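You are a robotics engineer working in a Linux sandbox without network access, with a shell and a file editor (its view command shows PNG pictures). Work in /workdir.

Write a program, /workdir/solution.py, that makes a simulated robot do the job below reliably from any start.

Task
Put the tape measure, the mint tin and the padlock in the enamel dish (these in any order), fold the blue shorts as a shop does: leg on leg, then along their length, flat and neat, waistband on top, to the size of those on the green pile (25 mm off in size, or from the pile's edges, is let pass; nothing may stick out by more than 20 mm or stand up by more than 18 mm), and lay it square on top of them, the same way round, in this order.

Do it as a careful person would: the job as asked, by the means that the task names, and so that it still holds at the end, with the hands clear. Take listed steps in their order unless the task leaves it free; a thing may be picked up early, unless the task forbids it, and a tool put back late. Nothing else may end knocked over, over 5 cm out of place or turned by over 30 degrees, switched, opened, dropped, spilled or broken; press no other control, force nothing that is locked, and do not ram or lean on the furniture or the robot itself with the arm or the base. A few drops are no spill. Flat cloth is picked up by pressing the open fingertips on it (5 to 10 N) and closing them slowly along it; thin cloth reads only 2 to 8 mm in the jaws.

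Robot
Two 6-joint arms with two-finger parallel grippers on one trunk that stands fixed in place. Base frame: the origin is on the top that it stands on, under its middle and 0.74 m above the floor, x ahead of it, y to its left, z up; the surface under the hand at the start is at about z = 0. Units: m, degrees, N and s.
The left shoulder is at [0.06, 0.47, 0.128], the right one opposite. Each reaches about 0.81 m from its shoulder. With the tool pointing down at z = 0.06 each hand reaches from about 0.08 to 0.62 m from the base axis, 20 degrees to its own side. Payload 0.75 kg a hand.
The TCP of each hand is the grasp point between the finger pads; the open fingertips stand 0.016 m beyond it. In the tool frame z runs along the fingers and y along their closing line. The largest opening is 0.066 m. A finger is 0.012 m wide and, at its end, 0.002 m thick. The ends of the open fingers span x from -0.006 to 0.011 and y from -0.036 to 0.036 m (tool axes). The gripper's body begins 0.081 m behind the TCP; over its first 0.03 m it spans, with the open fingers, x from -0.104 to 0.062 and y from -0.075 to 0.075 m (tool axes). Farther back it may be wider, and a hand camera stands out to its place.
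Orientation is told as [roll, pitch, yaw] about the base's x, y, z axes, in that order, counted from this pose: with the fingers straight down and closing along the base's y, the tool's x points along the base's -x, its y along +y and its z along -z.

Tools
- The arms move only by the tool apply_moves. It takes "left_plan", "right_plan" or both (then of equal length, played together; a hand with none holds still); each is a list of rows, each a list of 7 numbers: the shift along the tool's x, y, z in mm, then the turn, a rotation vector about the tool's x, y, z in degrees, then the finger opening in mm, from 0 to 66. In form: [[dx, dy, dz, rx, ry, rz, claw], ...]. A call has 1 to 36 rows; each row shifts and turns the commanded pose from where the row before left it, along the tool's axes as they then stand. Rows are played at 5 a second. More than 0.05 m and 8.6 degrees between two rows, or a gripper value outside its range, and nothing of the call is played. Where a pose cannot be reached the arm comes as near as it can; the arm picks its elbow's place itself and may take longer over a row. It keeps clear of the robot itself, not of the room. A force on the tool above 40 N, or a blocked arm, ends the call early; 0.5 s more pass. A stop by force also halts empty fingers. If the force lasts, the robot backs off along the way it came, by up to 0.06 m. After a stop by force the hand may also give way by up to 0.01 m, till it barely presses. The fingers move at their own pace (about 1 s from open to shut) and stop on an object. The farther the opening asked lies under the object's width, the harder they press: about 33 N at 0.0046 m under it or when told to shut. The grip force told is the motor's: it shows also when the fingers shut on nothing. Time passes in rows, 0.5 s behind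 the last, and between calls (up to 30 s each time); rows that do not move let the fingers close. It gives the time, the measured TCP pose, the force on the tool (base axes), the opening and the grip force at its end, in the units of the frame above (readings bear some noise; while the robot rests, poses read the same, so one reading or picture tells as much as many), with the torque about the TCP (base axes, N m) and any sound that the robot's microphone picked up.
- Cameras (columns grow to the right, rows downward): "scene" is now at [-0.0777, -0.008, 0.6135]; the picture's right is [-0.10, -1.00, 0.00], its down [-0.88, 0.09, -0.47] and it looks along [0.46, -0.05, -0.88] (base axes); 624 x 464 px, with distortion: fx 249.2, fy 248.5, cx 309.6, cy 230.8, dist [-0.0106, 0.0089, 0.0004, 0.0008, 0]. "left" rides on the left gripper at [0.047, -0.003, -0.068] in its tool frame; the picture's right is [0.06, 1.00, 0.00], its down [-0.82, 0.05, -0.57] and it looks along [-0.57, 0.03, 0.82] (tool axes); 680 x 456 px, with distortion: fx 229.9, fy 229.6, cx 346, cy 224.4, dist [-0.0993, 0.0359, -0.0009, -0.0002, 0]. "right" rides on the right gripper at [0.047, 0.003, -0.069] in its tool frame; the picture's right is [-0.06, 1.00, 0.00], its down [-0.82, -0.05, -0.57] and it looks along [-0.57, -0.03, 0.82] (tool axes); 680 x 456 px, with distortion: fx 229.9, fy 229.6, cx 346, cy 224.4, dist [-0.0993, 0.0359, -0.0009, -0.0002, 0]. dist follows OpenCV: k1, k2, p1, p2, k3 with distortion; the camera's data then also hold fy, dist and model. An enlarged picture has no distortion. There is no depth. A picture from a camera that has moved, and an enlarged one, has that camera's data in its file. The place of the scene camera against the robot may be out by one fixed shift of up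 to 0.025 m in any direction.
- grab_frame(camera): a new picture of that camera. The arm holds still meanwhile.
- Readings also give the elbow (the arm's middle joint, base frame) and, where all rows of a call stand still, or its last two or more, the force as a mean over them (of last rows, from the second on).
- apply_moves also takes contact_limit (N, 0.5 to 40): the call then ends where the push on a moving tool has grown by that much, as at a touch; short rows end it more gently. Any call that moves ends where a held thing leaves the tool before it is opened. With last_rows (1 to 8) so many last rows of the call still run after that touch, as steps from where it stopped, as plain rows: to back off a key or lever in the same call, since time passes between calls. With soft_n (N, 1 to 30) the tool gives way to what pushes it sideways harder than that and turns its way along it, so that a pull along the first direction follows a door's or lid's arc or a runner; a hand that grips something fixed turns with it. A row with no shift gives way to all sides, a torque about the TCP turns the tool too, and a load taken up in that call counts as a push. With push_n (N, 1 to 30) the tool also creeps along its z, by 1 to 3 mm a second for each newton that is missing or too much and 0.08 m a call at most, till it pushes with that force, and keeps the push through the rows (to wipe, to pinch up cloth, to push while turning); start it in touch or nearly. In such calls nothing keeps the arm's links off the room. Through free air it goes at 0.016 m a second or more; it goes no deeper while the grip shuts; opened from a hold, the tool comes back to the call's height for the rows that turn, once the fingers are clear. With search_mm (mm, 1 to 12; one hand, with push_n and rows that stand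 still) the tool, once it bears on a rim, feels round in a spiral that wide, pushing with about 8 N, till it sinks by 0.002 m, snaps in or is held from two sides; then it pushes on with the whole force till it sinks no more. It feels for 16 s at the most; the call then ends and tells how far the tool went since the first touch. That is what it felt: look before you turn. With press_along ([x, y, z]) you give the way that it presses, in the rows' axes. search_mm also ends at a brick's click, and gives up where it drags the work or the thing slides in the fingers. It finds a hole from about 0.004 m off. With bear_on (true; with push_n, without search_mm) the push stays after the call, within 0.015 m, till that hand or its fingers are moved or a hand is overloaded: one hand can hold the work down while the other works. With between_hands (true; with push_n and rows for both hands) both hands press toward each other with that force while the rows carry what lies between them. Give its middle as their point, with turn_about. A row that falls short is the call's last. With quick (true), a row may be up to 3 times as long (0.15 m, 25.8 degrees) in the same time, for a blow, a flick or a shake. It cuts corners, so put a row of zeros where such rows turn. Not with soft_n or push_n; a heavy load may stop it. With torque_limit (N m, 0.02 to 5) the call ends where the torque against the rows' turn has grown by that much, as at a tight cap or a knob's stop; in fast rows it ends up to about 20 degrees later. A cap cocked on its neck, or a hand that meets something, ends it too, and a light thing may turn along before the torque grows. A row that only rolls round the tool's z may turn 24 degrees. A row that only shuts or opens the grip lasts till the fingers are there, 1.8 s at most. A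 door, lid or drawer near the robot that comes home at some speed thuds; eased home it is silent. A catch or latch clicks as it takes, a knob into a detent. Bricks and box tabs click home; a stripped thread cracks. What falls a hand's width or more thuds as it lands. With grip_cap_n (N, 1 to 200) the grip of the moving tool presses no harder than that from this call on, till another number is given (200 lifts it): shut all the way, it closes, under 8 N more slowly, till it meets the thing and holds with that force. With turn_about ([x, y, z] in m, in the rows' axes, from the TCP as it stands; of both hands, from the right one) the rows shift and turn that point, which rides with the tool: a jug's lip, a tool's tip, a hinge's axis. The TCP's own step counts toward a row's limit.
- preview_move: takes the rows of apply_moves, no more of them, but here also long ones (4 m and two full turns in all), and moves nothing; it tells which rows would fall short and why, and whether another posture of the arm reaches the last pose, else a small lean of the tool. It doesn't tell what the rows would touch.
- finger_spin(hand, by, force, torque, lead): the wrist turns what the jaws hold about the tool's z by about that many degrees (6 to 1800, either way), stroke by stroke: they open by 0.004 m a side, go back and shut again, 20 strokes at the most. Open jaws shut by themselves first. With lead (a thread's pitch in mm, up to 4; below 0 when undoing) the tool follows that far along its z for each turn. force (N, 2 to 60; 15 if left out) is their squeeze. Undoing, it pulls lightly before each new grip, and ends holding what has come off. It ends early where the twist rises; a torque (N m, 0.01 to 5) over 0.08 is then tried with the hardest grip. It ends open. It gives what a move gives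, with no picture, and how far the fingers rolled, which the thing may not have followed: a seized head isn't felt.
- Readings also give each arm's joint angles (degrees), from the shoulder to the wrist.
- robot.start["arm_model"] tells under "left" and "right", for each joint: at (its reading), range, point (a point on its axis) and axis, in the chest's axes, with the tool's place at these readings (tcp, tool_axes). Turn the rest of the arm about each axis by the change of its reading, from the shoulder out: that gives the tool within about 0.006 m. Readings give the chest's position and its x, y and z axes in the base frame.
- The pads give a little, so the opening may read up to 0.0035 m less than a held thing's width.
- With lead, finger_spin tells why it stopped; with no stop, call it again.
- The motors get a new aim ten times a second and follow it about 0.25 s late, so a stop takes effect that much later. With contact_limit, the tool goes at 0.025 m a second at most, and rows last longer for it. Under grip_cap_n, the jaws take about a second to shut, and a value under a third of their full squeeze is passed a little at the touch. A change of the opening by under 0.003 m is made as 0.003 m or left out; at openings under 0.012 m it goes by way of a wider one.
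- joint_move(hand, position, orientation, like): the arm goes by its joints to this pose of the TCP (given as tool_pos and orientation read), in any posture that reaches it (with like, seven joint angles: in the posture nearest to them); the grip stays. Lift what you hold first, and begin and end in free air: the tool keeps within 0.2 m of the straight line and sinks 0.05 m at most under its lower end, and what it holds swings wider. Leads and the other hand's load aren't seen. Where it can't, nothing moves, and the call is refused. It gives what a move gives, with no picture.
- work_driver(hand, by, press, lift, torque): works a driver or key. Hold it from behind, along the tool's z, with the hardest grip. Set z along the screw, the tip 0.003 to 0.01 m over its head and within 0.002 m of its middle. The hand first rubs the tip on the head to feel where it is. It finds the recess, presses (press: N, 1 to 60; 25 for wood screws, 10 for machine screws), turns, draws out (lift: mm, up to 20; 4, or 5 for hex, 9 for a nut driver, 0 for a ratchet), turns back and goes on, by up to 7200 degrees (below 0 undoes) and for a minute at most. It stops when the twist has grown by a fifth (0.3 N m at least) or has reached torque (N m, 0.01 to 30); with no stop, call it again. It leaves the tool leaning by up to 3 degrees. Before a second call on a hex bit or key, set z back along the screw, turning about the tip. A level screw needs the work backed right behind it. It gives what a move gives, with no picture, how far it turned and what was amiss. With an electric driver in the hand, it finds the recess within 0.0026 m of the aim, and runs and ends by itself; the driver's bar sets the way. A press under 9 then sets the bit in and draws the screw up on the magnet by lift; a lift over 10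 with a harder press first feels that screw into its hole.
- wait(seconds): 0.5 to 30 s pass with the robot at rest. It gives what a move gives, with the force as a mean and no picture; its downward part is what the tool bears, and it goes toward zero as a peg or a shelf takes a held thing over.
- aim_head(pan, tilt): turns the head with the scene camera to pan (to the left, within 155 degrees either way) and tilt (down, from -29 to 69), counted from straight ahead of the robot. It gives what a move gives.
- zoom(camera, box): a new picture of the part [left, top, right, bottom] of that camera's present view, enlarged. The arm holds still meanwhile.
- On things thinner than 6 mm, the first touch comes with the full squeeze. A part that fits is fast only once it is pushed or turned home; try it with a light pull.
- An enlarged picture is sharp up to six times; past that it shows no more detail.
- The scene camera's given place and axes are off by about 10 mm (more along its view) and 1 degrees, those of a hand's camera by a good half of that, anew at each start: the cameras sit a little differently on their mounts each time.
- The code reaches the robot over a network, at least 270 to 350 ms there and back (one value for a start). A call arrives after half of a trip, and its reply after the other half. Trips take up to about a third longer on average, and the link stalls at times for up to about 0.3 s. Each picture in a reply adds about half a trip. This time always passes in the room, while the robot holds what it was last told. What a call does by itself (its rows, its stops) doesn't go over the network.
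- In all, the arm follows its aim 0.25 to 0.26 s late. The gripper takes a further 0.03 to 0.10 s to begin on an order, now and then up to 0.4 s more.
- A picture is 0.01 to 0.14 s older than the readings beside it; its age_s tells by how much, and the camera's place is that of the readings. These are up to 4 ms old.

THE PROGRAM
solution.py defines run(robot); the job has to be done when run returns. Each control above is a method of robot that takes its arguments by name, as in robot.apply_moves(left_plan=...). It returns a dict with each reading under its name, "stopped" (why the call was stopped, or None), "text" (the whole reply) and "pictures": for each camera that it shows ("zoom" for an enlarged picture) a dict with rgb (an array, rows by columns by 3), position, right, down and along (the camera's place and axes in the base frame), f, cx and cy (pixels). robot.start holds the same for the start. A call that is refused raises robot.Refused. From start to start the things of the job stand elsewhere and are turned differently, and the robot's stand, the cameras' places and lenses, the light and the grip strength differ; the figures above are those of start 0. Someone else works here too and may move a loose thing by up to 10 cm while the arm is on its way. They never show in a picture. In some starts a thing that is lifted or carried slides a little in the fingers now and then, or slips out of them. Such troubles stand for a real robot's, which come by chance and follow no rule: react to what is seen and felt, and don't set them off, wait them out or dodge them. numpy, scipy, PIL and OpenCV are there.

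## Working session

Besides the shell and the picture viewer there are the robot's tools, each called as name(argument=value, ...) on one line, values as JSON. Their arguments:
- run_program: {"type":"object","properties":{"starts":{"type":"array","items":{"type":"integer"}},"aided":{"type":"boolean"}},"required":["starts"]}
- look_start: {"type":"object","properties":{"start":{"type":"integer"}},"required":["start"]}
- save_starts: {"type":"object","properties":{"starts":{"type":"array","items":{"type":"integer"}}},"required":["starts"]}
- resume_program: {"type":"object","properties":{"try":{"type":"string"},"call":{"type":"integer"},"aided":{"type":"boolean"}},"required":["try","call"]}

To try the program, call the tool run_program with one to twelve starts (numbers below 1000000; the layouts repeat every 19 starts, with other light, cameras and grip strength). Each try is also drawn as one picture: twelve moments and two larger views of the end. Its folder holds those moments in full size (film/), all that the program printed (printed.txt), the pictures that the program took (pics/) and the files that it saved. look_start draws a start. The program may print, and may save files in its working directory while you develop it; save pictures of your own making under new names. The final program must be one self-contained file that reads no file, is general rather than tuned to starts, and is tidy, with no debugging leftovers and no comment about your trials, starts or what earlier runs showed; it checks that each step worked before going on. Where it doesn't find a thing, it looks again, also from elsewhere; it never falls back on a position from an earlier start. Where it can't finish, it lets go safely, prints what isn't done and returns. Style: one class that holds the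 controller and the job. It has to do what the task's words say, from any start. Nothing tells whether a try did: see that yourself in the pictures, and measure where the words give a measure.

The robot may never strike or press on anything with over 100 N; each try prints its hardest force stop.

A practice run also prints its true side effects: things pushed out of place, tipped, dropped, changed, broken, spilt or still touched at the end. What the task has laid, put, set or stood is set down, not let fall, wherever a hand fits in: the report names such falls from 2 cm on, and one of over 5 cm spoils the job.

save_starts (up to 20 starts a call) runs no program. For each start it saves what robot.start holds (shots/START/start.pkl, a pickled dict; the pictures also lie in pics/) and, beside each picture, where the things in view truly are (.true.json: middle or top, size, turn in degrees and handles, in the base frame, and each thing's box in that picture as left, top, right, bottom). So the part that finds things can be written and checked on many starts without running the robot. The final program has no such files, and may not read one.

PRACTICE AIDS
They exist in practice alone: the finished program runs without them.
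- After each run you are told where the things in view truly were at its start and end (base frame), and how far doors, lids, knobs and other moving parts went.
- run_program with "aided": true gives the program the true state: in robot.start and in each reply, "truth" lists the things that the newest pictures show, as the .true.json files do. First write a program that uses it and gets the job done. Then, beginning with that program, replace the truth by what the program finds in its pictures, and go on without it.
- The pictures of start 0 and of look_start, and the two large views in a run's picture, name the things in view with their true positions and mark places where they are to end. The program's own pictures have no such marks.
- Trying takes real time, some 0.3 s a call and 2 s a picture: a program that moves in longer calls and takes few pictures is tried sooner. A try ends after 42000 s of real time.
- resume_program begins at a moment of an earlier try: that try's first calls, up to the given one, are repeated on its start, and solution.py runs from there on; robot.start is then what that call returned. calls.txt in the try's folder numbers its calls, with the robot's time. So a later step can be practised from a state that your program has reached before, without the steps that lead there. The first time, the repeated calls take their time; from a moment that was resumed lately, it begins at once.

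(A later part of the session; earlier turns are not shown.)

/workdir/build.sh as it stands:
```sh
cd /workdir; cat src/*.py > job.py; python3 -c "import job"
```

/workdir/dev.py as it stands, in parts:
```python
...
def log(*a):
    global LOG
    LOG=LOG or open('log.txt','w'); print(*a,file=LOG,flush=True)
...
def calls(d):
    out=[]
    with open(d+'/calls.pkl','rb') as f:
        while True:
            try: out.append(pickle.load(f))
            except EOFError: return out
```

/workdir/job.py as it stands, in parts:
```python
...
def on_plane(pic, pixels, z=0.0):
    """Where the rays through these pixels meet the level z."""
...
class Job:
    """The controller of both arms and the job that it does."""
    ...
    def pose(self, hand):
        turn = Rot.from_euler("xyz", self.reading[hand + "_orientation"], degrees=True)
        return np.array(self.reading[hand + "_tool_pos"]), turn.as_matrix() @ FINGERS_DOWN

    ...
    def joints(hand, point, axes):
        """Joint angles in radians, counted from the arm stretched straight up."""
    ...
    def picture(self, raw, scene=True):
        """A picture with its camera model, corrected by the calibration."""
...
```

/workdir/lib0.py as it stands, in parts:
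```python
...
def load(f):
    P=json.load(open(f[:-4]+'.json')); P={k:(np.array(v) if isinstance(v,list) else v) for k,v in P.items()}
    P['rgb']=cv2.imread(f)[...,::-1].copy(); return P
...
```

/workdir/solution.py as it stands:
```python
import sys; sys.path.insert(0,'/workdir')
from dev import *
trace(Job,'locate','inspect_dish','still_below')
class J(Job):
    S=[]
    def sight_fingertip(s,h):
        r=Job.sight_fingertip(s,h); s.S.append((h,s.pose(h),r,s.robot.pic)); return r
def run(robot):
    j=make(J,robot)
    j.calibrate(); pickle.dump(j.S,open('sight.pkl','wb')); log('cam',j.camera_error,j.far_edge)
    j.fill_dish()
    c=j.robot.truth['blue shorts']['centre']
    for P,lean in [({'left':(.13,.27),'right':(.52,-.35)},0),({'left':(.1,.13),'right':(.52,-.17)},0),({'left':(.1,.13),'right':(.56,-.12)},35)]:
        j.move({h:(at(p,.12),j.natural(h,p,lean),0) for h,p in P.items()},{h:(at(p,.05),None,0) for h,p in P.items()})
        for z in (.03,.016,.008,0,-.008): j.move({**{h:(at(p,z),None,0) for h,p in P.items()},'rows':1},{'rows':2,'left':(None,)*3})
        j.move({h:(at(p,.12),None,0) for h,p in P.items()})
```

run_program(starts=[1,2,7,9,10,13,15,18], aided=true)

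```text
start 1: the program ran to its end; ended at 133 s after 88 calls; force stops 5, the hardest at 55 N; side effects: none; picture: runs/006_start1/film.png
truly, at the start (base frame, m): tape measure middle [0.492, -0.327, 0.01], turned -167.0 degrees; pocket dish top [0.327, -0.295, 0.004], turned -171.0 degrees; mint tin middle [0.533, -0.205, 0.009], turned 61.0 degrees; padlock middle [0.35, -0.138, 0.008], turned -84.0 degrees; blue shorts middle [0.358, 0.049, 0.029], its own corners (two of the hem, then the upper outer ends) [[0.432, -0.01, 0.008], [0.439, 0.107, 0.001], [0.283, 0.068, 0.002], [0.389, -0.045, 0.005]], the middle of its top edge [0.283, -0.038, 0.002], 20% lying open; enamel dish middle [0.327, -0.295, 0.013], turned -171.0 degrees; folded green shorts middle [0.35, 0.453, 0.024], turned 108.0 degrees
truly, at the end (base frame, m): tape measure middle [0.347, -0.261, 0.014], turned -172.0 degrees; pocket dish top [0.327, -0.296, 0.004], turned -172.0 degrees; mint tin middle [0.337, -0.338, 0.013], turned 6.0 degrees; padlock middle [0.299, -0.265, 0.012], turned 4.0 degrees; blue shorts middle [0.358, 0.049, 0.029], its own corners (two of the hem, then the upper outer ends) [[0.432, -0.01, 0.008], [0.439, 0.107, 0.001], [0.283, 0.068, 0.002], [0.389, -0.045, 0.005]], the middle of its top edge [0.283, -0.038, 0.002], 20% lying open; enamel dish middle [0.327, -0.296, 0.013], turned -172.0 degrees; folded green shorts middle [0.35, 0.453, 0.024], turned 108.0 degrees; folded green shorts middle [0.357, 0.455, 0.008], turned 105.0 degrees

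start 2: the program ran to its end; ended at 139 s after 88 calls; force stops 5, the hardest at 62 N; side effects: none; picture: runs/006_start2/film.png
truly, at the start (base frame, m): tape measure middle [0.42, -0.392, 0.01], turned 71.0 degrees; pocket dish top [0.26, -0.31, 0.004], turned 90.0 degrees; mint tin middle [0.351, -0.167, 0.009], turned -123.0 degrees; padlock middle [0.514, -0.423, 0.008], turned -154.0 degrees; blue shorts middle [0.354, 0.136, 0.029], its own corners (two of the hem, then the upper outer ends) [[0.384, 0.046, 0.008], [0.453, 0.141, 0.001], [0.301, 0.192, 0.002], [0.329, 0.041, 0.005]], the middle of its top edge [0.243, 0.104, 0.002], 20% lying open; folded green shorts middle [0.366, 0.449, 0.024], turned 101.0 degrees; folded green shorts middle [0.369, 0.456, 0.008], turned 99.0 degrees; enamel dish middle [0.26, -0.31, 0.013], turned 90.0 degrees
truly, at the end (base frame, m): tape measure middle [0.241, -0.289, 0.014], turned -176.0 degrees; pocket dish top [0.263, -0.313, 0.004], turned 90.0 degrees; mint tin middle [0.31, -0.317, 0.013], turned -83.0 degrees; padlock middle [0.237, -0.347, 0.012], turned 98.0 degrees; blue shorts middle [0.354, 0.136, 0.029], its own corners (two of the hem, then the upper outer ends) [[0.384, 0.046, 0.008], [0.453, 0.141, 0.001], [0.301, 0.192, 0.002], [0.329, 0.041, 0.005]], the middle of its top edge [0.243, 0.104, 0.002], 20% lying open; enamel dish middle [0.263, -0.313, 0.013], turned 90.0 degrees; folded green shorts middle [0.366, 0.449, 0.024], turned 101.0 degrees; folded green shorts middle [0.369, 0.456, 0.008], turned 99.0 degrees

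start 7: the program crashed; ended at 79 s after 84 calls; force stops 0; side effects: none; picture: runs/006_start7/film.png
truly, at the start (base frame, m): tape measure middle [0.567, -0.36, 0.01], turned -29.0 degrees; pocket dish top [0.38, -0.334, 0.004], turned -29.0 degrees; mint tin middle [0.529, -0.228, 0.009], turned 160.0 degrees; padlock middle [0.607, -0.278, 0.008], turned -13.0 degrees; blue shorts middle [0.337, 0.067, 0.029], its own corners (two of the hem, then the upper outer ends) [[0.395, -0.009, 0.008], [0.429, 0.102, 0.001], [0.269, 0.102, 0.002], [0.344, -0.032, 0.005]], the middle of its top edge [0.243, 0.0, 0.002], 20% lying open; folded green shorts middle [0.347, 0.385, 0.024], turned 97.0 degrees; folded green shorts middle [0.352, 0.394, 0.008], turned 94.0 degrees; enamel dish middle [0.38, -0.334, 0.013], turned -29.0 degrees
truly, at the end (base frame, m): tape measure middle [0.567, -0.36, 0.01], turned -29.0 degrees; pocket dish top [0.38, -0.334, 0.004], turned -29.0 degrees; mint tin middle [0.529, -0.228, 0.009], turned 160.0 degrees; padlock middle [0.593, -0.209, 0.008], turned -12.0 degrees; blue shorts middle [0.337, 0.067, 0.029], its own corners (two of the hem, then the upper outer ends) [[0.395, -0.009, 0.008], [0.429, 0.102, 0.001], [0.269, 0.102, 0.002], [0.344, -0.032, 0.005]], the middle of its top edge [0.243, 0.0, 0.002], 20% lying open; enamel dish middle [0.38, -0.334, 0.013], turned -29.0 degrees; folded green shorts middle [0.347, 0.385, 0.024], turned 97.0 degrees; folded green shorts middle [0.352, 0.394, 0.008], turned 94.0 degrees
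Traceback (most recent call last):
  File "solution.py", line 11, in run
    j.fill_dish()
    ~~~~~~~~~~~^^
  File "/workdir/job.py", line 434, in fill_dish
    raise Unfinished(f"the {name} could not be put in the dish")
job.Unfinished: the padlock could not be put in the dish

start 9: the program ran to its end; ended at 148 s after 97 calls; force stops 6, the hardest at 68 N; side effects: none; picture: runs/006_start9/film.png
truly, at the start (base frame, m): tape measure middle [0.457, -0.23, 0.01], turned -102.0 degrees; pocket dish top [0.361, -0.381, 0.004], turned 11.0 degrees; mint tin middle [0.54, -0.255, 0.009], turned 156.0 degrees; padlock middle [0.446, -0.079, 0.008], turned 19.0 degrees; blue shorts middle [0.312, 0.116, 0.029], its own corners (two of the hem, then the upper outer ends) [[0.37, 0.04, 0.008], [0.404, 0.152, 0.001], [0.244, 0.151, 0.002], [0.32, 0.017, 0.005]], the middle of its top edge [0.219, 0.048, 0.002], 20% lying open; enamel dish middle [0.361, -0.381, 0.013], turned 11.0 degrees
truly, at the end (base frame, m): tape measure middle [0.383, -0.348, 0.014], turned -80.0 degrees; pocket dish top [0.361, -0.381, 0.004], turned 11.0 degrees; mint tin middle [0.37, -0.424, 0.013], turned -169.0 degrees; padlock middle [0.332, -0.355, 0.012], turned 12.0 degrees; blue shorts middle [0.312, 0.116, 0.029], its own corners (two of the hem, then the upper outer ends) [[0.37, 0.04, 0.008], [0.404, 0.152, 0.001], [0.244, 0.151, 0.002], [0.32, 0.017, 0.005]], the middle of its top edge [0.219, 0.048, 0.002], 20% lying open; enamel dish middle [0.361, -0.381, 0.013], turned 11.0 degrees

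start 10: the program ran to its end; ended at 137 s after 88 calls; force stops 7, the hardest at 56 N; side effects: none; picture: runs/006_start10/film.png
truly, at the start (base frame, m): tape measure middle [0.528, -0.382, 0.01], turned 67.0 degrees; pocket dish top [0.392, -0.389, 0.004], turned 81.0 degrees; mint tin middle [0.421, -0.15, 0.009], turned -42.0 degrees; padlock middle [0.548, -0.252, 0.008], turned 18.0 degrees; blue shorts middle [0.404, 0.053, 0.029], its own corners (two of the hem, then the upper outer ends) [[0.456, -0.026, 0.008], [0.499, 0.083, 0.001], [0.339, 0.094, 0.002], [0.405, -0.046, 0.005]], the middle of its top edge [0.306, -0.007, 0.002], 20% lying open; enamel dish middle [0.392, -0.389, 0.013], turned 81.0 degrees
truly, at the end (base frame, m): tape measure middle [0.369, -0.363, 0.014], turned 172.0 degrees; pocket dish top [0.393, -0.39, 0.004], turned 81.0 degrees; mint tin middle [0.438, -0.395, 0.013], turned 83.0 degrees; padlock middle [0.365, -0.414, 0.012], turned 83.0 degrees; blue shorts middle [0.404, 0.053, 0.029], its own corners (two of the hem, then the upper outer ends) [[0.456, -0.026, 0.008], [0.499, 0.083, 0.001], [0.339, 0.094, 0.002], [0.405, -0.046, 0.005]], the middle of its top edge [0.306, -0.007, 0.002], 20% lying open; enamel dish middle [0.393, -0.39, 0.013], turned 81.0 degrees; folded green shorts middle [0.362, 0.445, 0.024], turned 70.0 degrees; folded green shorts middle [0.361, 0.442, 0.008], turned 68.0 degrees

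start 13: the program crashed; ended at 128 s after 99 calls; force stops 0; side effects: none; picture: runs/006_start13/film.png
truly, at the start (base frame, m): tape measure middle [0.498, -0.328, 0.01], turned -109.0 degrees; pocket dish top [0.26, -0.36, 0.004], turned 90.0 degrees; mint tin middle [0.267, -0.472, 0.009], turned 22.0 degrees; padlock middle [0.417, -0.266, 0.008], turned 136.0 degrees; blue shorts middle [0.337, 0.065, 0.029], its own corners (two of the hem, then the upper outer ends) [[0.393, -0.012, 0.008], [0.43, 0.1, 0.001], [0.27, 0.103, 0.002], [0.343, -0.033, 0.005]], the middle of its top edge [0.242, 0.001, 0.002], 20% lying open; folded green shorts middle [0.335, 0.487, 0.024], turned 108.0 degrees; folded green shorts middle [0.342, 0.489, 0.008], turned 105.0 degrees; enamel dish middle [0.26, -0.36, 0.013], turned 90.0 degrees
truly, at the end (base frame, m): tape measure middle [0.254, -0.397, 0.014], turned -85.0 degrees; pocket dish top [0.261, -0.369, 0.004], turned 95.0 degrees; mint tin middle [0.306, -0.365, 0.013], turned 95.0 degrees; padlock middle [0.239, -0.365, 0.023], turned -174.0 degrees; blue shorts middle [0.337, 0.065, 0.029], its own corners (two of the hem, then the upper outer ends) [[0.393, -0.012, 0.008], [0.43, 0.1, 0.001], [0.27, 0.103, 0.002], [0.343, -0.033, 0.005]], the middle of its top edge [0.242, 0.001, 0.002], 20% lying open; folded green shorts middle [0.335, 0.487, 0.024], turned 108.0 degrees; folded green shorts middle [0.342, 0.489, 0.008], turned 105.0 degrees; enamel dish middle [0.261, -0.369, 0.013], turned 95.0 degrees
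Traceback (most recent call last):
  File "solution.py", line 11, in run
    j.fill_dish()
    ~~~~~~~~~~~^^
  File "/workdir/job.py", line 428, in fill_dish
    self.carry_to_dish(name, *self.locate(name, colour, size, radius, dish), dish)
                              ~~~~~~~~~~~^^^^^^^^^^^^^^^^^^^^^^^^^^^^^^^^^^
  File "/workdir/dev.py", line 37, in g
    r=f(self,*a,**k); log('  >',n,[x for x in a if isinstance(x,str)],str(r)[:300].replace('\n',' ')); return r
  File "/workdir/job.py", line 356, in locate
    raise Unfinished(f"the {name} was not found")
job.Unfinished: the tape measure was not found

start 15: the program crashed; ended at 101 s after 95 calls; force stops 0; side effects: none; picture: runs/006_start15/film.png
truly, at the start (base frame, m): tape measure middle [0.463, -0.444, 0.01], turned -65.0 degrees; pocket dish top [0.31, -0.31, 0.004], turned 90.0 degrees; mint tin middle [0.593, -0.2, 0.009], turned 30.0 degrees; padlock middle [0.44, -0.085, 0.008], turned -83.0 degrees; blue shorts middle [0.324, 0.136, 0.029], its own corners (two of the hem, then the upper outer ends) [[0.406, 0.088, 0.008], [0.395, 0.205, 0.001], [0.247, 0.143, 0.002], [0.369, 0.048, 0.005]], the middle of its top edge [0.263, 0.038, 0.002], 20% lying open; enamel dish middle [0.31, -0.31, 0.013], turned 90.0 degrees
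truly, at the end (base frame, m): tape measure middle [0.463, -0.444, 0.01], turned -65.0 degrees; pocket dish top [0.309, -0.311, 0.004], turned 90.0 degrees; mint tin middle [0.593, -0.2, 0.009], turned 30.0 degrees; padlock middle [0.288, -0.339, 0.012], turned 91.0 degrees; blue shorts middle [0.324, 0.136, 0.029], its own corners (two of the hem, then the upper outer ends) [[0.406, 0.088, 0.008], [0.395, 0.205, 0.001], [0.247, 0.143, 0.002], [0.369, 0.048, 0.005]], the middle of its top edge [0.263, 0.038, 0.002], 20% lying open; enamel dish middle [0.309, -0.311, 0.013], turned 90.0 degrees; folded green shorts middle [0.334, 0.439, 0.024], turned 102.0 degrees; folded green shorts middle [0.336, 0.445, 0.008], turned 99.0 degrees
Traceback (most recent call last):
  File "solution.py", line 11, in run
    j.fill_dish()
    ~~~~~~~~~~~^^
  File "/workdir/job.py", line 434, in fill_dish
    raise Unfinished(f"the {name} could not be put in the dish")
job.Unfinished: the mint tin could not be put in the dish

start 18: the program crashed; ended at 77 s after 85 calls; force stops 0; side effects: none; picture: runs/006_start18/film.png
truly, at the start (base frame, m): tape measure middle [0.589, -0.346, 0.01], turned 68.0 degrees; pocket dish top [0.31, -0.36, 0.004], turned 90.0 degrees; mint tin middle [0.475, -0.236, 0.009], turned 104.0 degrees; padlock middle [0.589, -0.203, 0.008], turned 75.0 degrees; blue shorts middle [0.289, 0.009, 0.029], its own corners (two of the hem, then the upper outer ends) [[0.356, -0.059, 0.008], [0.376, 0.057, 0.001], [0.217, 0.036, 0.002], [0.309, -0.088, 0.005]], the middle of its top edge [0.204, -0.07, 0.002], 20% lying open; folded green shorts middle [0.328, 0.453, 0.024], turned 103.0 degrees; enamel dish middle [0.31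, -0.36, 0.013], turned 90.0 degrees; folded green shorts middle [0.33, 0.459, 0.008], turned 100.0 degrees
truly, at the end (base frame, m): tape measure middle [0.589, -0.346, 0.01], turned 68.0 degrees; pocket dish top [0.31, -0.36, 0.004], turned 90.0 degrees; mint tin middle [0.475, -0.236, 0.009], turned 104.0 degrees; padlock middle [0.589, -0.203, 0.008], turned 75.0 degrees; blue shorts middle [0.289, 0.009, 0.029], its own corners (two of the hem, then the upper outer ends) [[0.356, -0.059, 0.008], [0.376, 0.057, 0.001], [0.217, 0.036, 0.002], [0.309, -0.088, 0.005]], the middle of its top edge [0.204, -0.07, 0.002], 20% lying open; enamel dish middle [0.31, -0.36, 0.013], turned 90.0 degrees; folded green shorts middle [0.328, 0.453, 0.024], turned 103.0 degrees; folded green shorts middle [0.33, 0.459, 0.008], turned 100.0 degrees
Traceback (most recent call last):
  File "solution.py", line 11, in run
    j.fill_dish()
    ~~~~~~~~~~~^^
  File "/workdir/job.py", line 434, in fill_dish
    raise Unfinished(f"the {name} could not be put in the dish")
job.Unfinished: the padlock could not be put in the dish
```

```bash
cd /workdir
grep ' run ' runs/006_start1/log.txt | cut -c1-150; echo; grep 'carry\|>' runs/006_start18/log.txt | head -9 | cut -c1-260; echo;  grep 'carry\|> loc\|> still' runs/006_start13/log.txt | grep -v "'dish'" | cut -c1-130
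```

```text
#68 103.1|230 run l p=[0.132 0.268 0.053] e=[ 2. -2.  3.] F=[-0.2, 0.0, 1.5] w=0.0 
#68 103.1|230 run r p=[ 0.524 -0.349  0.052] e=[4. 1. 2.] F=[0.5, 1.2, 1.9] w=0.0 
#69 104.6|232 run l p=[0.132 0.267 0.033] e=[ 2. -3.  3.] F=[-0.7, -0.2, 1.0] w=0.0 
#69 104.6|232 run r p=[ 0.523 -0.348  0.032] e=[3. 2. 2.] F=[0.2, 0.4, 1.1] w=0.0 
#70 106.1|235 run l p=[0.132 0.266 0.018] e=[ 3. -4.  2.] F=[1.7, 0.4, 1.6] w=0.0 
#70 106.1|235 run r p=[ 0.523 -0.348  0.017] e=[3. 2. 1.] F=[1.9, -0.5, 0.8] w=0.0 
#71 107.6|237 run l p=[0.132 0.266 0.016] e=[ 2. -4.  8.] F=[-3.6, 11.0, 37.1] w=0.0 
#71 107.6|237 run r p=[ 0.523 -0.348  0.015] e=[3. 2. 7.] F=[-0.8, -1.8, 14.4] w=0.0 
#72 108.7|239 run l p=[0.132 0.266 0.016] e=[ 2. -4. 16.] F=[-0.6, -0.7, -0.8] w=0.0 stopped in row 2 (left hand): the force on the tool passed its li
#72 108.7|239 run r p=[ 0.523 -0.348  0.015] e=[ 3.  2. 15.] F=[-0.5, 0.5, 3.7] w=0.0 stopped in row 2 (left hand): the force on the tool passed its l
#73 109.9|241 run l p=[0.132 0.267 0.016] e=[ 2. -3. 24.] F=[0.0, 0.4, 0.9] w=0.0 stopped in row 2 (left hand): the force on the tool passed its limit
#73 109.9|241 run r p=[ 0.521 -0.348  0.016] e=[ 1.  2. 24.] F=[-5.1, -0.8, 1.3] w=0.0 stopped in row 2 (left hand): the force on the tool passed its 
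#74 111.4|244 run l p=[0.128 0.273 0.115] e=[-2.  3. -5.] F=[-0.3, -0.8, -2.2] w=0.0 
#74 111.4|244 run r p=[ 0.518 -0.349  0.108] e=[ -2.   1. -12.] F=[-0.5, -0.2, -2.1] w=0.0 
#75 113.7|247 run l p=[0.103 0.128 0.053] e=[ 3. -3.  3.] F=[0.7, -0.5, 1.0] w=0.0 
#75 113.7|247 run r p=[ 0.525 -0.17   0.054] e=[5. 0. 4.] F=[1.8, 0.9, 2.1] w=0.0 
#76 115.2|250 run l p=[0.102 0.127 0.03 ] e=[ 2. -3.  0.] F=[0.1, -0.8, 1.6] w=0.0 
#76 115.2|250 run r p=[ 0.524 -0.17   0.033] e=[4. 0. 3.] F=[1.1, 0.1, 1.7] w=0.0 
#77 116.7|253 run l p=[0.102 0.127 0.018] e=[ 2. -3.  2.] F=[0.5, -0.9, 2.2] w=0.0 
#77 116.7|253 run r p=[ 0.525 -0.17   0.02 ] e=[5. 0. 4.] F=[1.1, 0.8, 1.5] w=0.0 
#78 118.2|255 run l p=[0.102 0.127 0.015] e=[ 2. -3.  7.] F=[0.0, 3.6, 19.1] w=0.0 
#78 118.2|255 run r p=[ 0.525 -0.17   0.015] e=[5. 0. 7.] F=[0.5, 1.4, 10.1] w=0.0 
#79 119.7|257 run l p=[0.102 0.127 0.015] e=[ 2. -3. 15.] F=[-0.7, 11.1, 38.7] w=0.0 
#79 119.7|257 run r p=[ 0.525 -0.17   0.015] e=[ 5.  0. 15.] F=[-2.6, -1.2, 16.3] w=0.0 
#80 120.8|259 run l p=[0.102 0.127 0.015] e=[ 2. -3. 23.] F=[0.4, -1.5, 0.9] w=0.0 stopped in row 2 (left hand): the force on the tool passed its limi
#80 120.8|259 run r p=[ 0.525 -0.17   0.015] e=[ 5.  0. 23.] F=[2.4, 1.2, 2.6] w=0.0 stopped in row 2 (left hand): the force on the tool passed its li
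#81 122.2|261 run l p=[0.101 0.131 0.113] e=[ 1.  1. -7.] F=[1.0, -0.2, -2.0] w=0.0 
#81 122.2|261 run r p=[ 0.518 -0.174  0.106] e=[ -2.  -3. -14.] F=[0.3, -0.3, -1.6] w=0.0 
#82 124.5|265 run l p=[0.101 0.128 0.054] e=[ 1. -2.  4.] F=[0.7, -0.8, 1.2] w=0.0 
#82 124.5|265 run r p=[ 0.564 -0.122  0.058] e=[ 3. -2.  8.] F=[0.6, 0.6, 0.9] w=0.0 
#83 126.0|267 run l p=[0.1   0.127 0.034] e=[ 0. -3.  4.] F=[1.3, -0.7, 2.2] w=0.0 
#83 126.0|267 run r p=[ 0.563 -0.121  0.037] e=[ 3. -1.  7.] F=[1.9, 0.6, 1.5] w=0.0 
#84 127.5|269 run l p=[0.1   0.127 0.021] e=[ 0. -3.  5.] F=[0.0, -1.2, 2.1] w=0.0 
#84 127.5|269 run r p=[ 0.563 -0.12   0.024] e=[ 3. -1.  8.] F=[0.1, 0.6, 1.3] w=0.0 
#85 128.9|271 run l p=[0.1   0.127 0.015] e=[ 1. -3.  7.] F=[-1.7, 9.7, 16.2] w=0.0 
#85 128.9|271 run r p=[ 0.564 -0.12   0.016] e=[ 4. -0.  8.] F=[0.7, 0.6, 1.1] w=0.0 
#86 130.3|274 run l p=[0.1   0.127 0.015] e=[ 0. -3. 15.] F=[1.0, 0.3, 2.3] w=0.0 stopped in row 3 (left hand): the force on the tool passed its limit
#86 130.3|274 run r p=[ 0.564 -0.119  0.016] e=[ 4.  1. 16.] F=[-0.8, -0.7, 0.9] w=0.0 stopped in row 3 (left hand): the force on the tool passed its 
#87 131.6|276 run l p=[0.1   0.127 0.015] e=[ 0. -3. 23.] F=[1.3, 1.2, 3.3] w=0.1 stopped in row 3 (left hand): the force on the tool passed its limit
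#87 131.6|276 run r p=[ 0.565 -0.118  0.016] e=[ 5.  2. 24.] F=[-0.2, -0.5, 1.0] w=0.0 stopped in row 3 (left hand): the force on the tool passed its 
#88 133.1|278 run l p=[0.099 0.134 0.112] e=[-1.  4. -8.] F=[1.1, 0.7, -2.3] w=0.0 
#88 133.1|278 run r p=[ 0.559 -0.122  0.106] e=[ -1.  -2. -14.] F=[0.3, -1.1, -2.3] w=0.0 

  > locate ['dish', 'red'] (array([ 0.3113, -0.3562]), 0)
  > inspect_dish [] ((array([ 0.3113, -0.3562]), 0.0), {'yellow': 0, 'mint': 0})
  > locate ['padlock', 'yellow'] (array([ 0.6065, -0.2062]), 74)
#23 27.8|79 carry_to_dish r p=[ 0.575 -0.24   0.15 ] e=[-32. -34.  95.] F=[-2.3, -0.9, 0.5] w=53.1 
  > still_below ['padlock'] True
#26 31.3|87 carry_to_dish r p=[ 0.574 -0.24   0.099] e=[-64. -69.  79.] F=[9.4, 3.7, 0.9] w=57.9 
  > locate ['dish', 'red'] (array([ 0.3114, -0.3562]), 0)
  > inspect_dish [] ((array([ 0.3114, -0.3562]), 0.0), {'yellow': 0, 'mint': 0})
  > locate ['padlock', 'yellow'] (array([ 0.6065, -0.2062]), 74)

  > locate ['padlock', 'yellow'] (array([ 0.4249, -0.2522]), 136)
#22 27.8|80 carry_to_dish r p=[ 0.428 -0.252  0.06 ] e=[ 3. -0.  5.] F=[-0.2, 0.1, 0.8] w=58.2 
  > still_below ['padlock'] True
#25 30.9|87 carry_to_dish r p=[ 0.426 -0.253  0.025] e=[ 4. -1.  5.] F=[0.3, 0.3, 1.5] w=58.2 
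#26 33.1|92 carry_to_dish r p=[ 0.425 -0.253  0.023] e=[ 3. -1.  3.] F=[-0.7, 0.0, 3.9] w=36.2 
#27 34.6|97 carry_to_dish r p=[ 0.422 -0.256  0.065] e=[ -3.  -4. -11.] F=[-0.5, 0.3, -2.6] w=36.2 
#28 37.1|103 carry_to_dish r p=[ 0.312 -0.337  0.07 ] e=[67. 51.  2.] F=[1.3, -0.1, 1.2] w=0.0 stopped in row 6 (right hand): the 
  > locate ['padlock', 'yellow'] (array([ 0.4966, -0.3235]), 430)
#43 52.1|142 carry_to_dish r p=[ 0.499 -0.324  0.058] e=[ 2. -0.  3.] F=[1.0, -0.2, 1.2] w=57.8 
  > still_below ['padlock'] True
#46 55.2|149 carry_to_dish r p=[ 0.496 -0.324  0.023] e=[ 2. -0.  3.] F=[0.8, 0.0, 2.0] w=57.8 
#47 57.6|152 carry_to_dish r p=[ 0.496 -0.324  0.022] e=[ 2. -0.  2.] F=[-0.5, -0.2, 3.8] w=48.4 
#48 59.0|155 carry_to_dish r p=[ 0.493 -0.325  0.061] e=[ -4.  -2. -15.] F=[0.4, -1.3, -3.3] w=48.4 
#49 61.9|160 carry_to_dish r p=[ 0.246 -0.388  0.068] e=[ 3.  0. -0.] F=[2.7, 1.6, -0.7] w=48.4 
#51 64.6|165 carry_to_dish r p=[ 0.244 -0.387  0.025] e=[3. 2. 4.] F=[-0.2, 0.7, 7.7] w=48.4 
#52 66.2|169 carry_to_dish r p=[ 0.243 -0.387  0.024] e=[3. 2. 3.] F=[0.8, 1.7, 4.9] w=58.2 
  > locate ['mint tin', 'mint'] (array([ 0.265 , -0.4674]), 112)
#59 74.1|187 carry_to_dish r p=[ 0.267 -0.467  0.059] e=[2. 1. 4.] F=[0.2, 0.9, 0.8] w=58.4 
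  > still_below ['mint tin'] True
#62 77.2|192 carry_to_dish r p=[ 0.266 -0.467  0.024] e=[3. 1. 4.] F=[-0.8, -1.0, 4.5] w=58.2 
#63 79.8|197 carry_to_dish r p=[ 0.265 -0.466  0.022] e=[2. 2. 2.] F=[2.7, -0.1, 5.4] w=35.6 
#64 81.3|200 carry_to_dish r p=[ 0.261 -0.467  0.071] e=[-4.  0. -5.] F=[0.6, -0.2, -2.0] w=35.6 
#65 84.5|205 carry_to_dish r p=[ 0.296 -0.366  0.067] e=[-3. -2. -1.] F=[-2.3, -1.2, -0.3] w=35.6 
#67 87.2|212 carry_to_dish r p=[ 0.304 -0.36   0.028] e=[3. 1. 7.] F=[-4.7, -1.8, 15.7] w=35.6 
#68 88.8|216 carry_to_dish r p=[ 0.304 -0.36   0.025] e=[3. 1. 4.] F=[-1.0, 0.1, 6.1] w=45.2 
  > locate ['tape measure', 'yellow'] (array([ 0.3648, -0.3094]), 126)
#81 103.9|252 carry_to_dish r p=[ 0.367 -0.31   0.058] e=[ 2. -1.  3.] F=[0.3, -0.8, 1.9] w=66.0 
  > still_below ['tape measure'] True
#84 106.9|258 carry_to_dish r p=[ 0.365 -0.308  0.023] e=[3. 1. 3.] F=[0.6, -0.2, 2.3] w=66.0 
#85 109.6|262 carry_to_dish r p=[ 0.364 -0.309  0.02 ] e=[ 2. -0.  0.] F=[1.9, 1.9, 2.9] w=36.0 
#86 111.0|265 carry_to_dish r p=[ 0.36  -0.311  0.067] e=[-5. -2. -9.] F=[-0.4, 0.0, -2.4] w=36.0 
#87 113.8|271 carry_to_dish r p=[ 0.233 -0.346  0.068] e=[2. 0. 0.] F=[3.4, 1.9, -1.2] w=36.0 
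#89 116.6|276 carry_to_dish r p=[ 0.232 -0.346  0.024] e=[2. 0. 3.] F=[-1.2, -1.8, 6.0] w=36.0 
#90 118.2|279 carry_to_dish r p=[ 0.232 -0.346  0.023] e=[2. 0. 2.] F=[-0.2, -0.5, 2.0] w=46.0 
```

```bash
cd /workdir; python3 - <<'EOF'
from dev import *
import glob
for c in calls('runs/006_start18'):
    if c['n'] in (23,): print(c['reply']['right_joint angles'],c['reply']['text'].split('head pan')[1], [k for k in c['reply'] if not k.startswith(('left','right_'))])
for c in calls('runs/006_start13'):
    if c['n']==28: print(c['reply']['stopped'])
for d in sorted(glob.glob('runs/006*')):
    E=[]
    for c in calls(d):
        if c['name']!='apply_moves' or 'right_plan' not in c['kw']: continue
        r=c['reply']
        j=Job.__new__(Job); j.reading=r
        if r['stopped'] or np.linalg.norm(j.pose('right')[0]-c['command']['right'][0])>.025: break
        E.append(np.degrees(Job.joints('right',*j.pose('right'))-Job.joints('right',*c['command']['right'])))
    E=np.array(E); print(d[9:],len(E),np.round(np.percentile(E,5,0),2),np.round(np.percentile(E,95,0),2))
    if d.endswith('start1'): print(np.round(E[:20].T,2))
for d in sorted(glob.glob('runs/006*')):
    S=pickle.load(open(d+'/sight.pkl','rb')); j.camera_error=calls(d)[-1]['cam']
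    print(d[9:],' '.join(h[0]+('%d,%d'%tuple(np.round(1000*(on_plane(j.picture(r[0]),r[2],r[1][2])[0]-r[1][:2]))) if r else '--') for h,p,r,f in S))
EOF
```

```text
[24.0, 55.3, 0.0, 15.2, 0.1, 109.4, 20.8] , tilt: [4.9, 52.0] ['stopped', 'text', 'time', 'right hand out of reach, approached as far as the arm can', "right joints allow a turn about the tool's z of", 'chest position', 'chest axes', 'head pan, tilt', 'truth']
stopped in row 6 (right hand): the held thing left the tool; the commanded pose is now the measured one
start1 39 [-0.59 -0.59 -1.31 -0.02 -0.38 -0.86] [0.53 1.42 1.11 0.91 0.76 0.38]
[[ 0.56  0.03 -0.27 -0.44 -0.38  0.03  0.07  0.1   0.18  0.2   0.53  0.53  0.52  0.46 -0.59 -0.07 -0.02 -0.04  0.02 -0.04]
 [-0.35  0.33  0.89 -0.41 -0.64 -0.22  0.23 -0.25 -0.23  1.14  0.56  0.62 -0.81 -0.22 -0.06  0.36  1.39 -0.07  0.11  1.69]
 [ 0.57 -0.36 -0.68 -0.32  1.46 -0.5  -0.44 -0.54 -0.29  0.6  -0.08 -0.15 -0.59 -0.52  1.16 -1.32 -1.16 -0.38 -0.36  0.83]
 [ 0.11  0.74  0.55 -0.68  1.02  0.01  0.    0.02  0.01 -0.18  0.22  0.33  0.4   0.49  0.91  0.31  0.28  0.32  0.41  0.41]
 [ 0.48  0.32 -0.    0.73 -0.41  0.15  0.06  0.08 -0.19 -0.05 -0.35 -0.39  0.3  -0.04 -0.38  0.44  0.28 -0.07  0.37 -0.28]
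 [ 0.63 -0.23 -0.43  0.34 -0.82 -0.18 -0.13 -0.01  0.28  0.26  0.51  0.35  0.36  0.24 -1.05  0.09  0.13  0.08  0.01 -0.18]]
start10 38 [-0.41 -0.3  -1.27 -0.11 -0.2  -0.86] [0.34 1.6  0.74 0.7  1.02 0.2 ]
start13 10 [-0.5  -0.33 -0.75 -0.77 -0.11 -0.49] [0.11 1.07 0.67 0.33 0.73 0.39]
start15 15 [-0.78 -0.64 -1.   -0.82 -0.3  -1.08] [0.2  1.13 0.43 0.82 0.98 0.61]
start18 5 [-0.35 -0.73 -0.49 -0.92 -0.5  -0.71] [0.05 0.76 1.25 0.55 1.06 0.74]
start2 38 [-0.37 -0.83 -0.86 -1.05 -0.11 -0.83] [0.14 1.13 0.63 0.31 0.73 0.79]
start7 5 [-0.51 -0.64 -0.5  -0.87 -0.53 -0.75] [0.14 0.82 0.93 0.6  0.89 0.56]
start9 42 [-0.31 -0.5  -1.22 -0.33 -0.32 -0.69] [0.36 1.45 1.06 0.8  0.88 0.39]
start1 l0,0 r-- l1,1 r1,0 l-1,-2 r-2,2 l0,2 r1,-6
start10 l0,1 r1,-1 l1,1 r-2,0 l-1,-2 r0,1 l0,3 r1,-2
start13 l-1,-2 r1,-1 l0,1 r-5,0 l0,-1 r4,-3 l0,4 r1,1
start15 l0,-1 r0,1 l0,0 r0,-1 l0,0 r0,0 l0,1 r0,0
start18 l0,2 r0,-4 l-1,-1 r-1,1 l-1,0 r-- l0,3 r3,-2
start2 l-1,-2 r3,-4 l1,1 r-4,-2 l-2,-1 r25,29 l-3,4 r1,1
start7 l1,1 r0,-1 l-1,0 r-3,0 l-1,0 r0,0 l2,2 r1,-2
start9 l0,1 r1,-1 l1,-1 r-1,1 l-7,2 r-- l3,1 r0,-2
```

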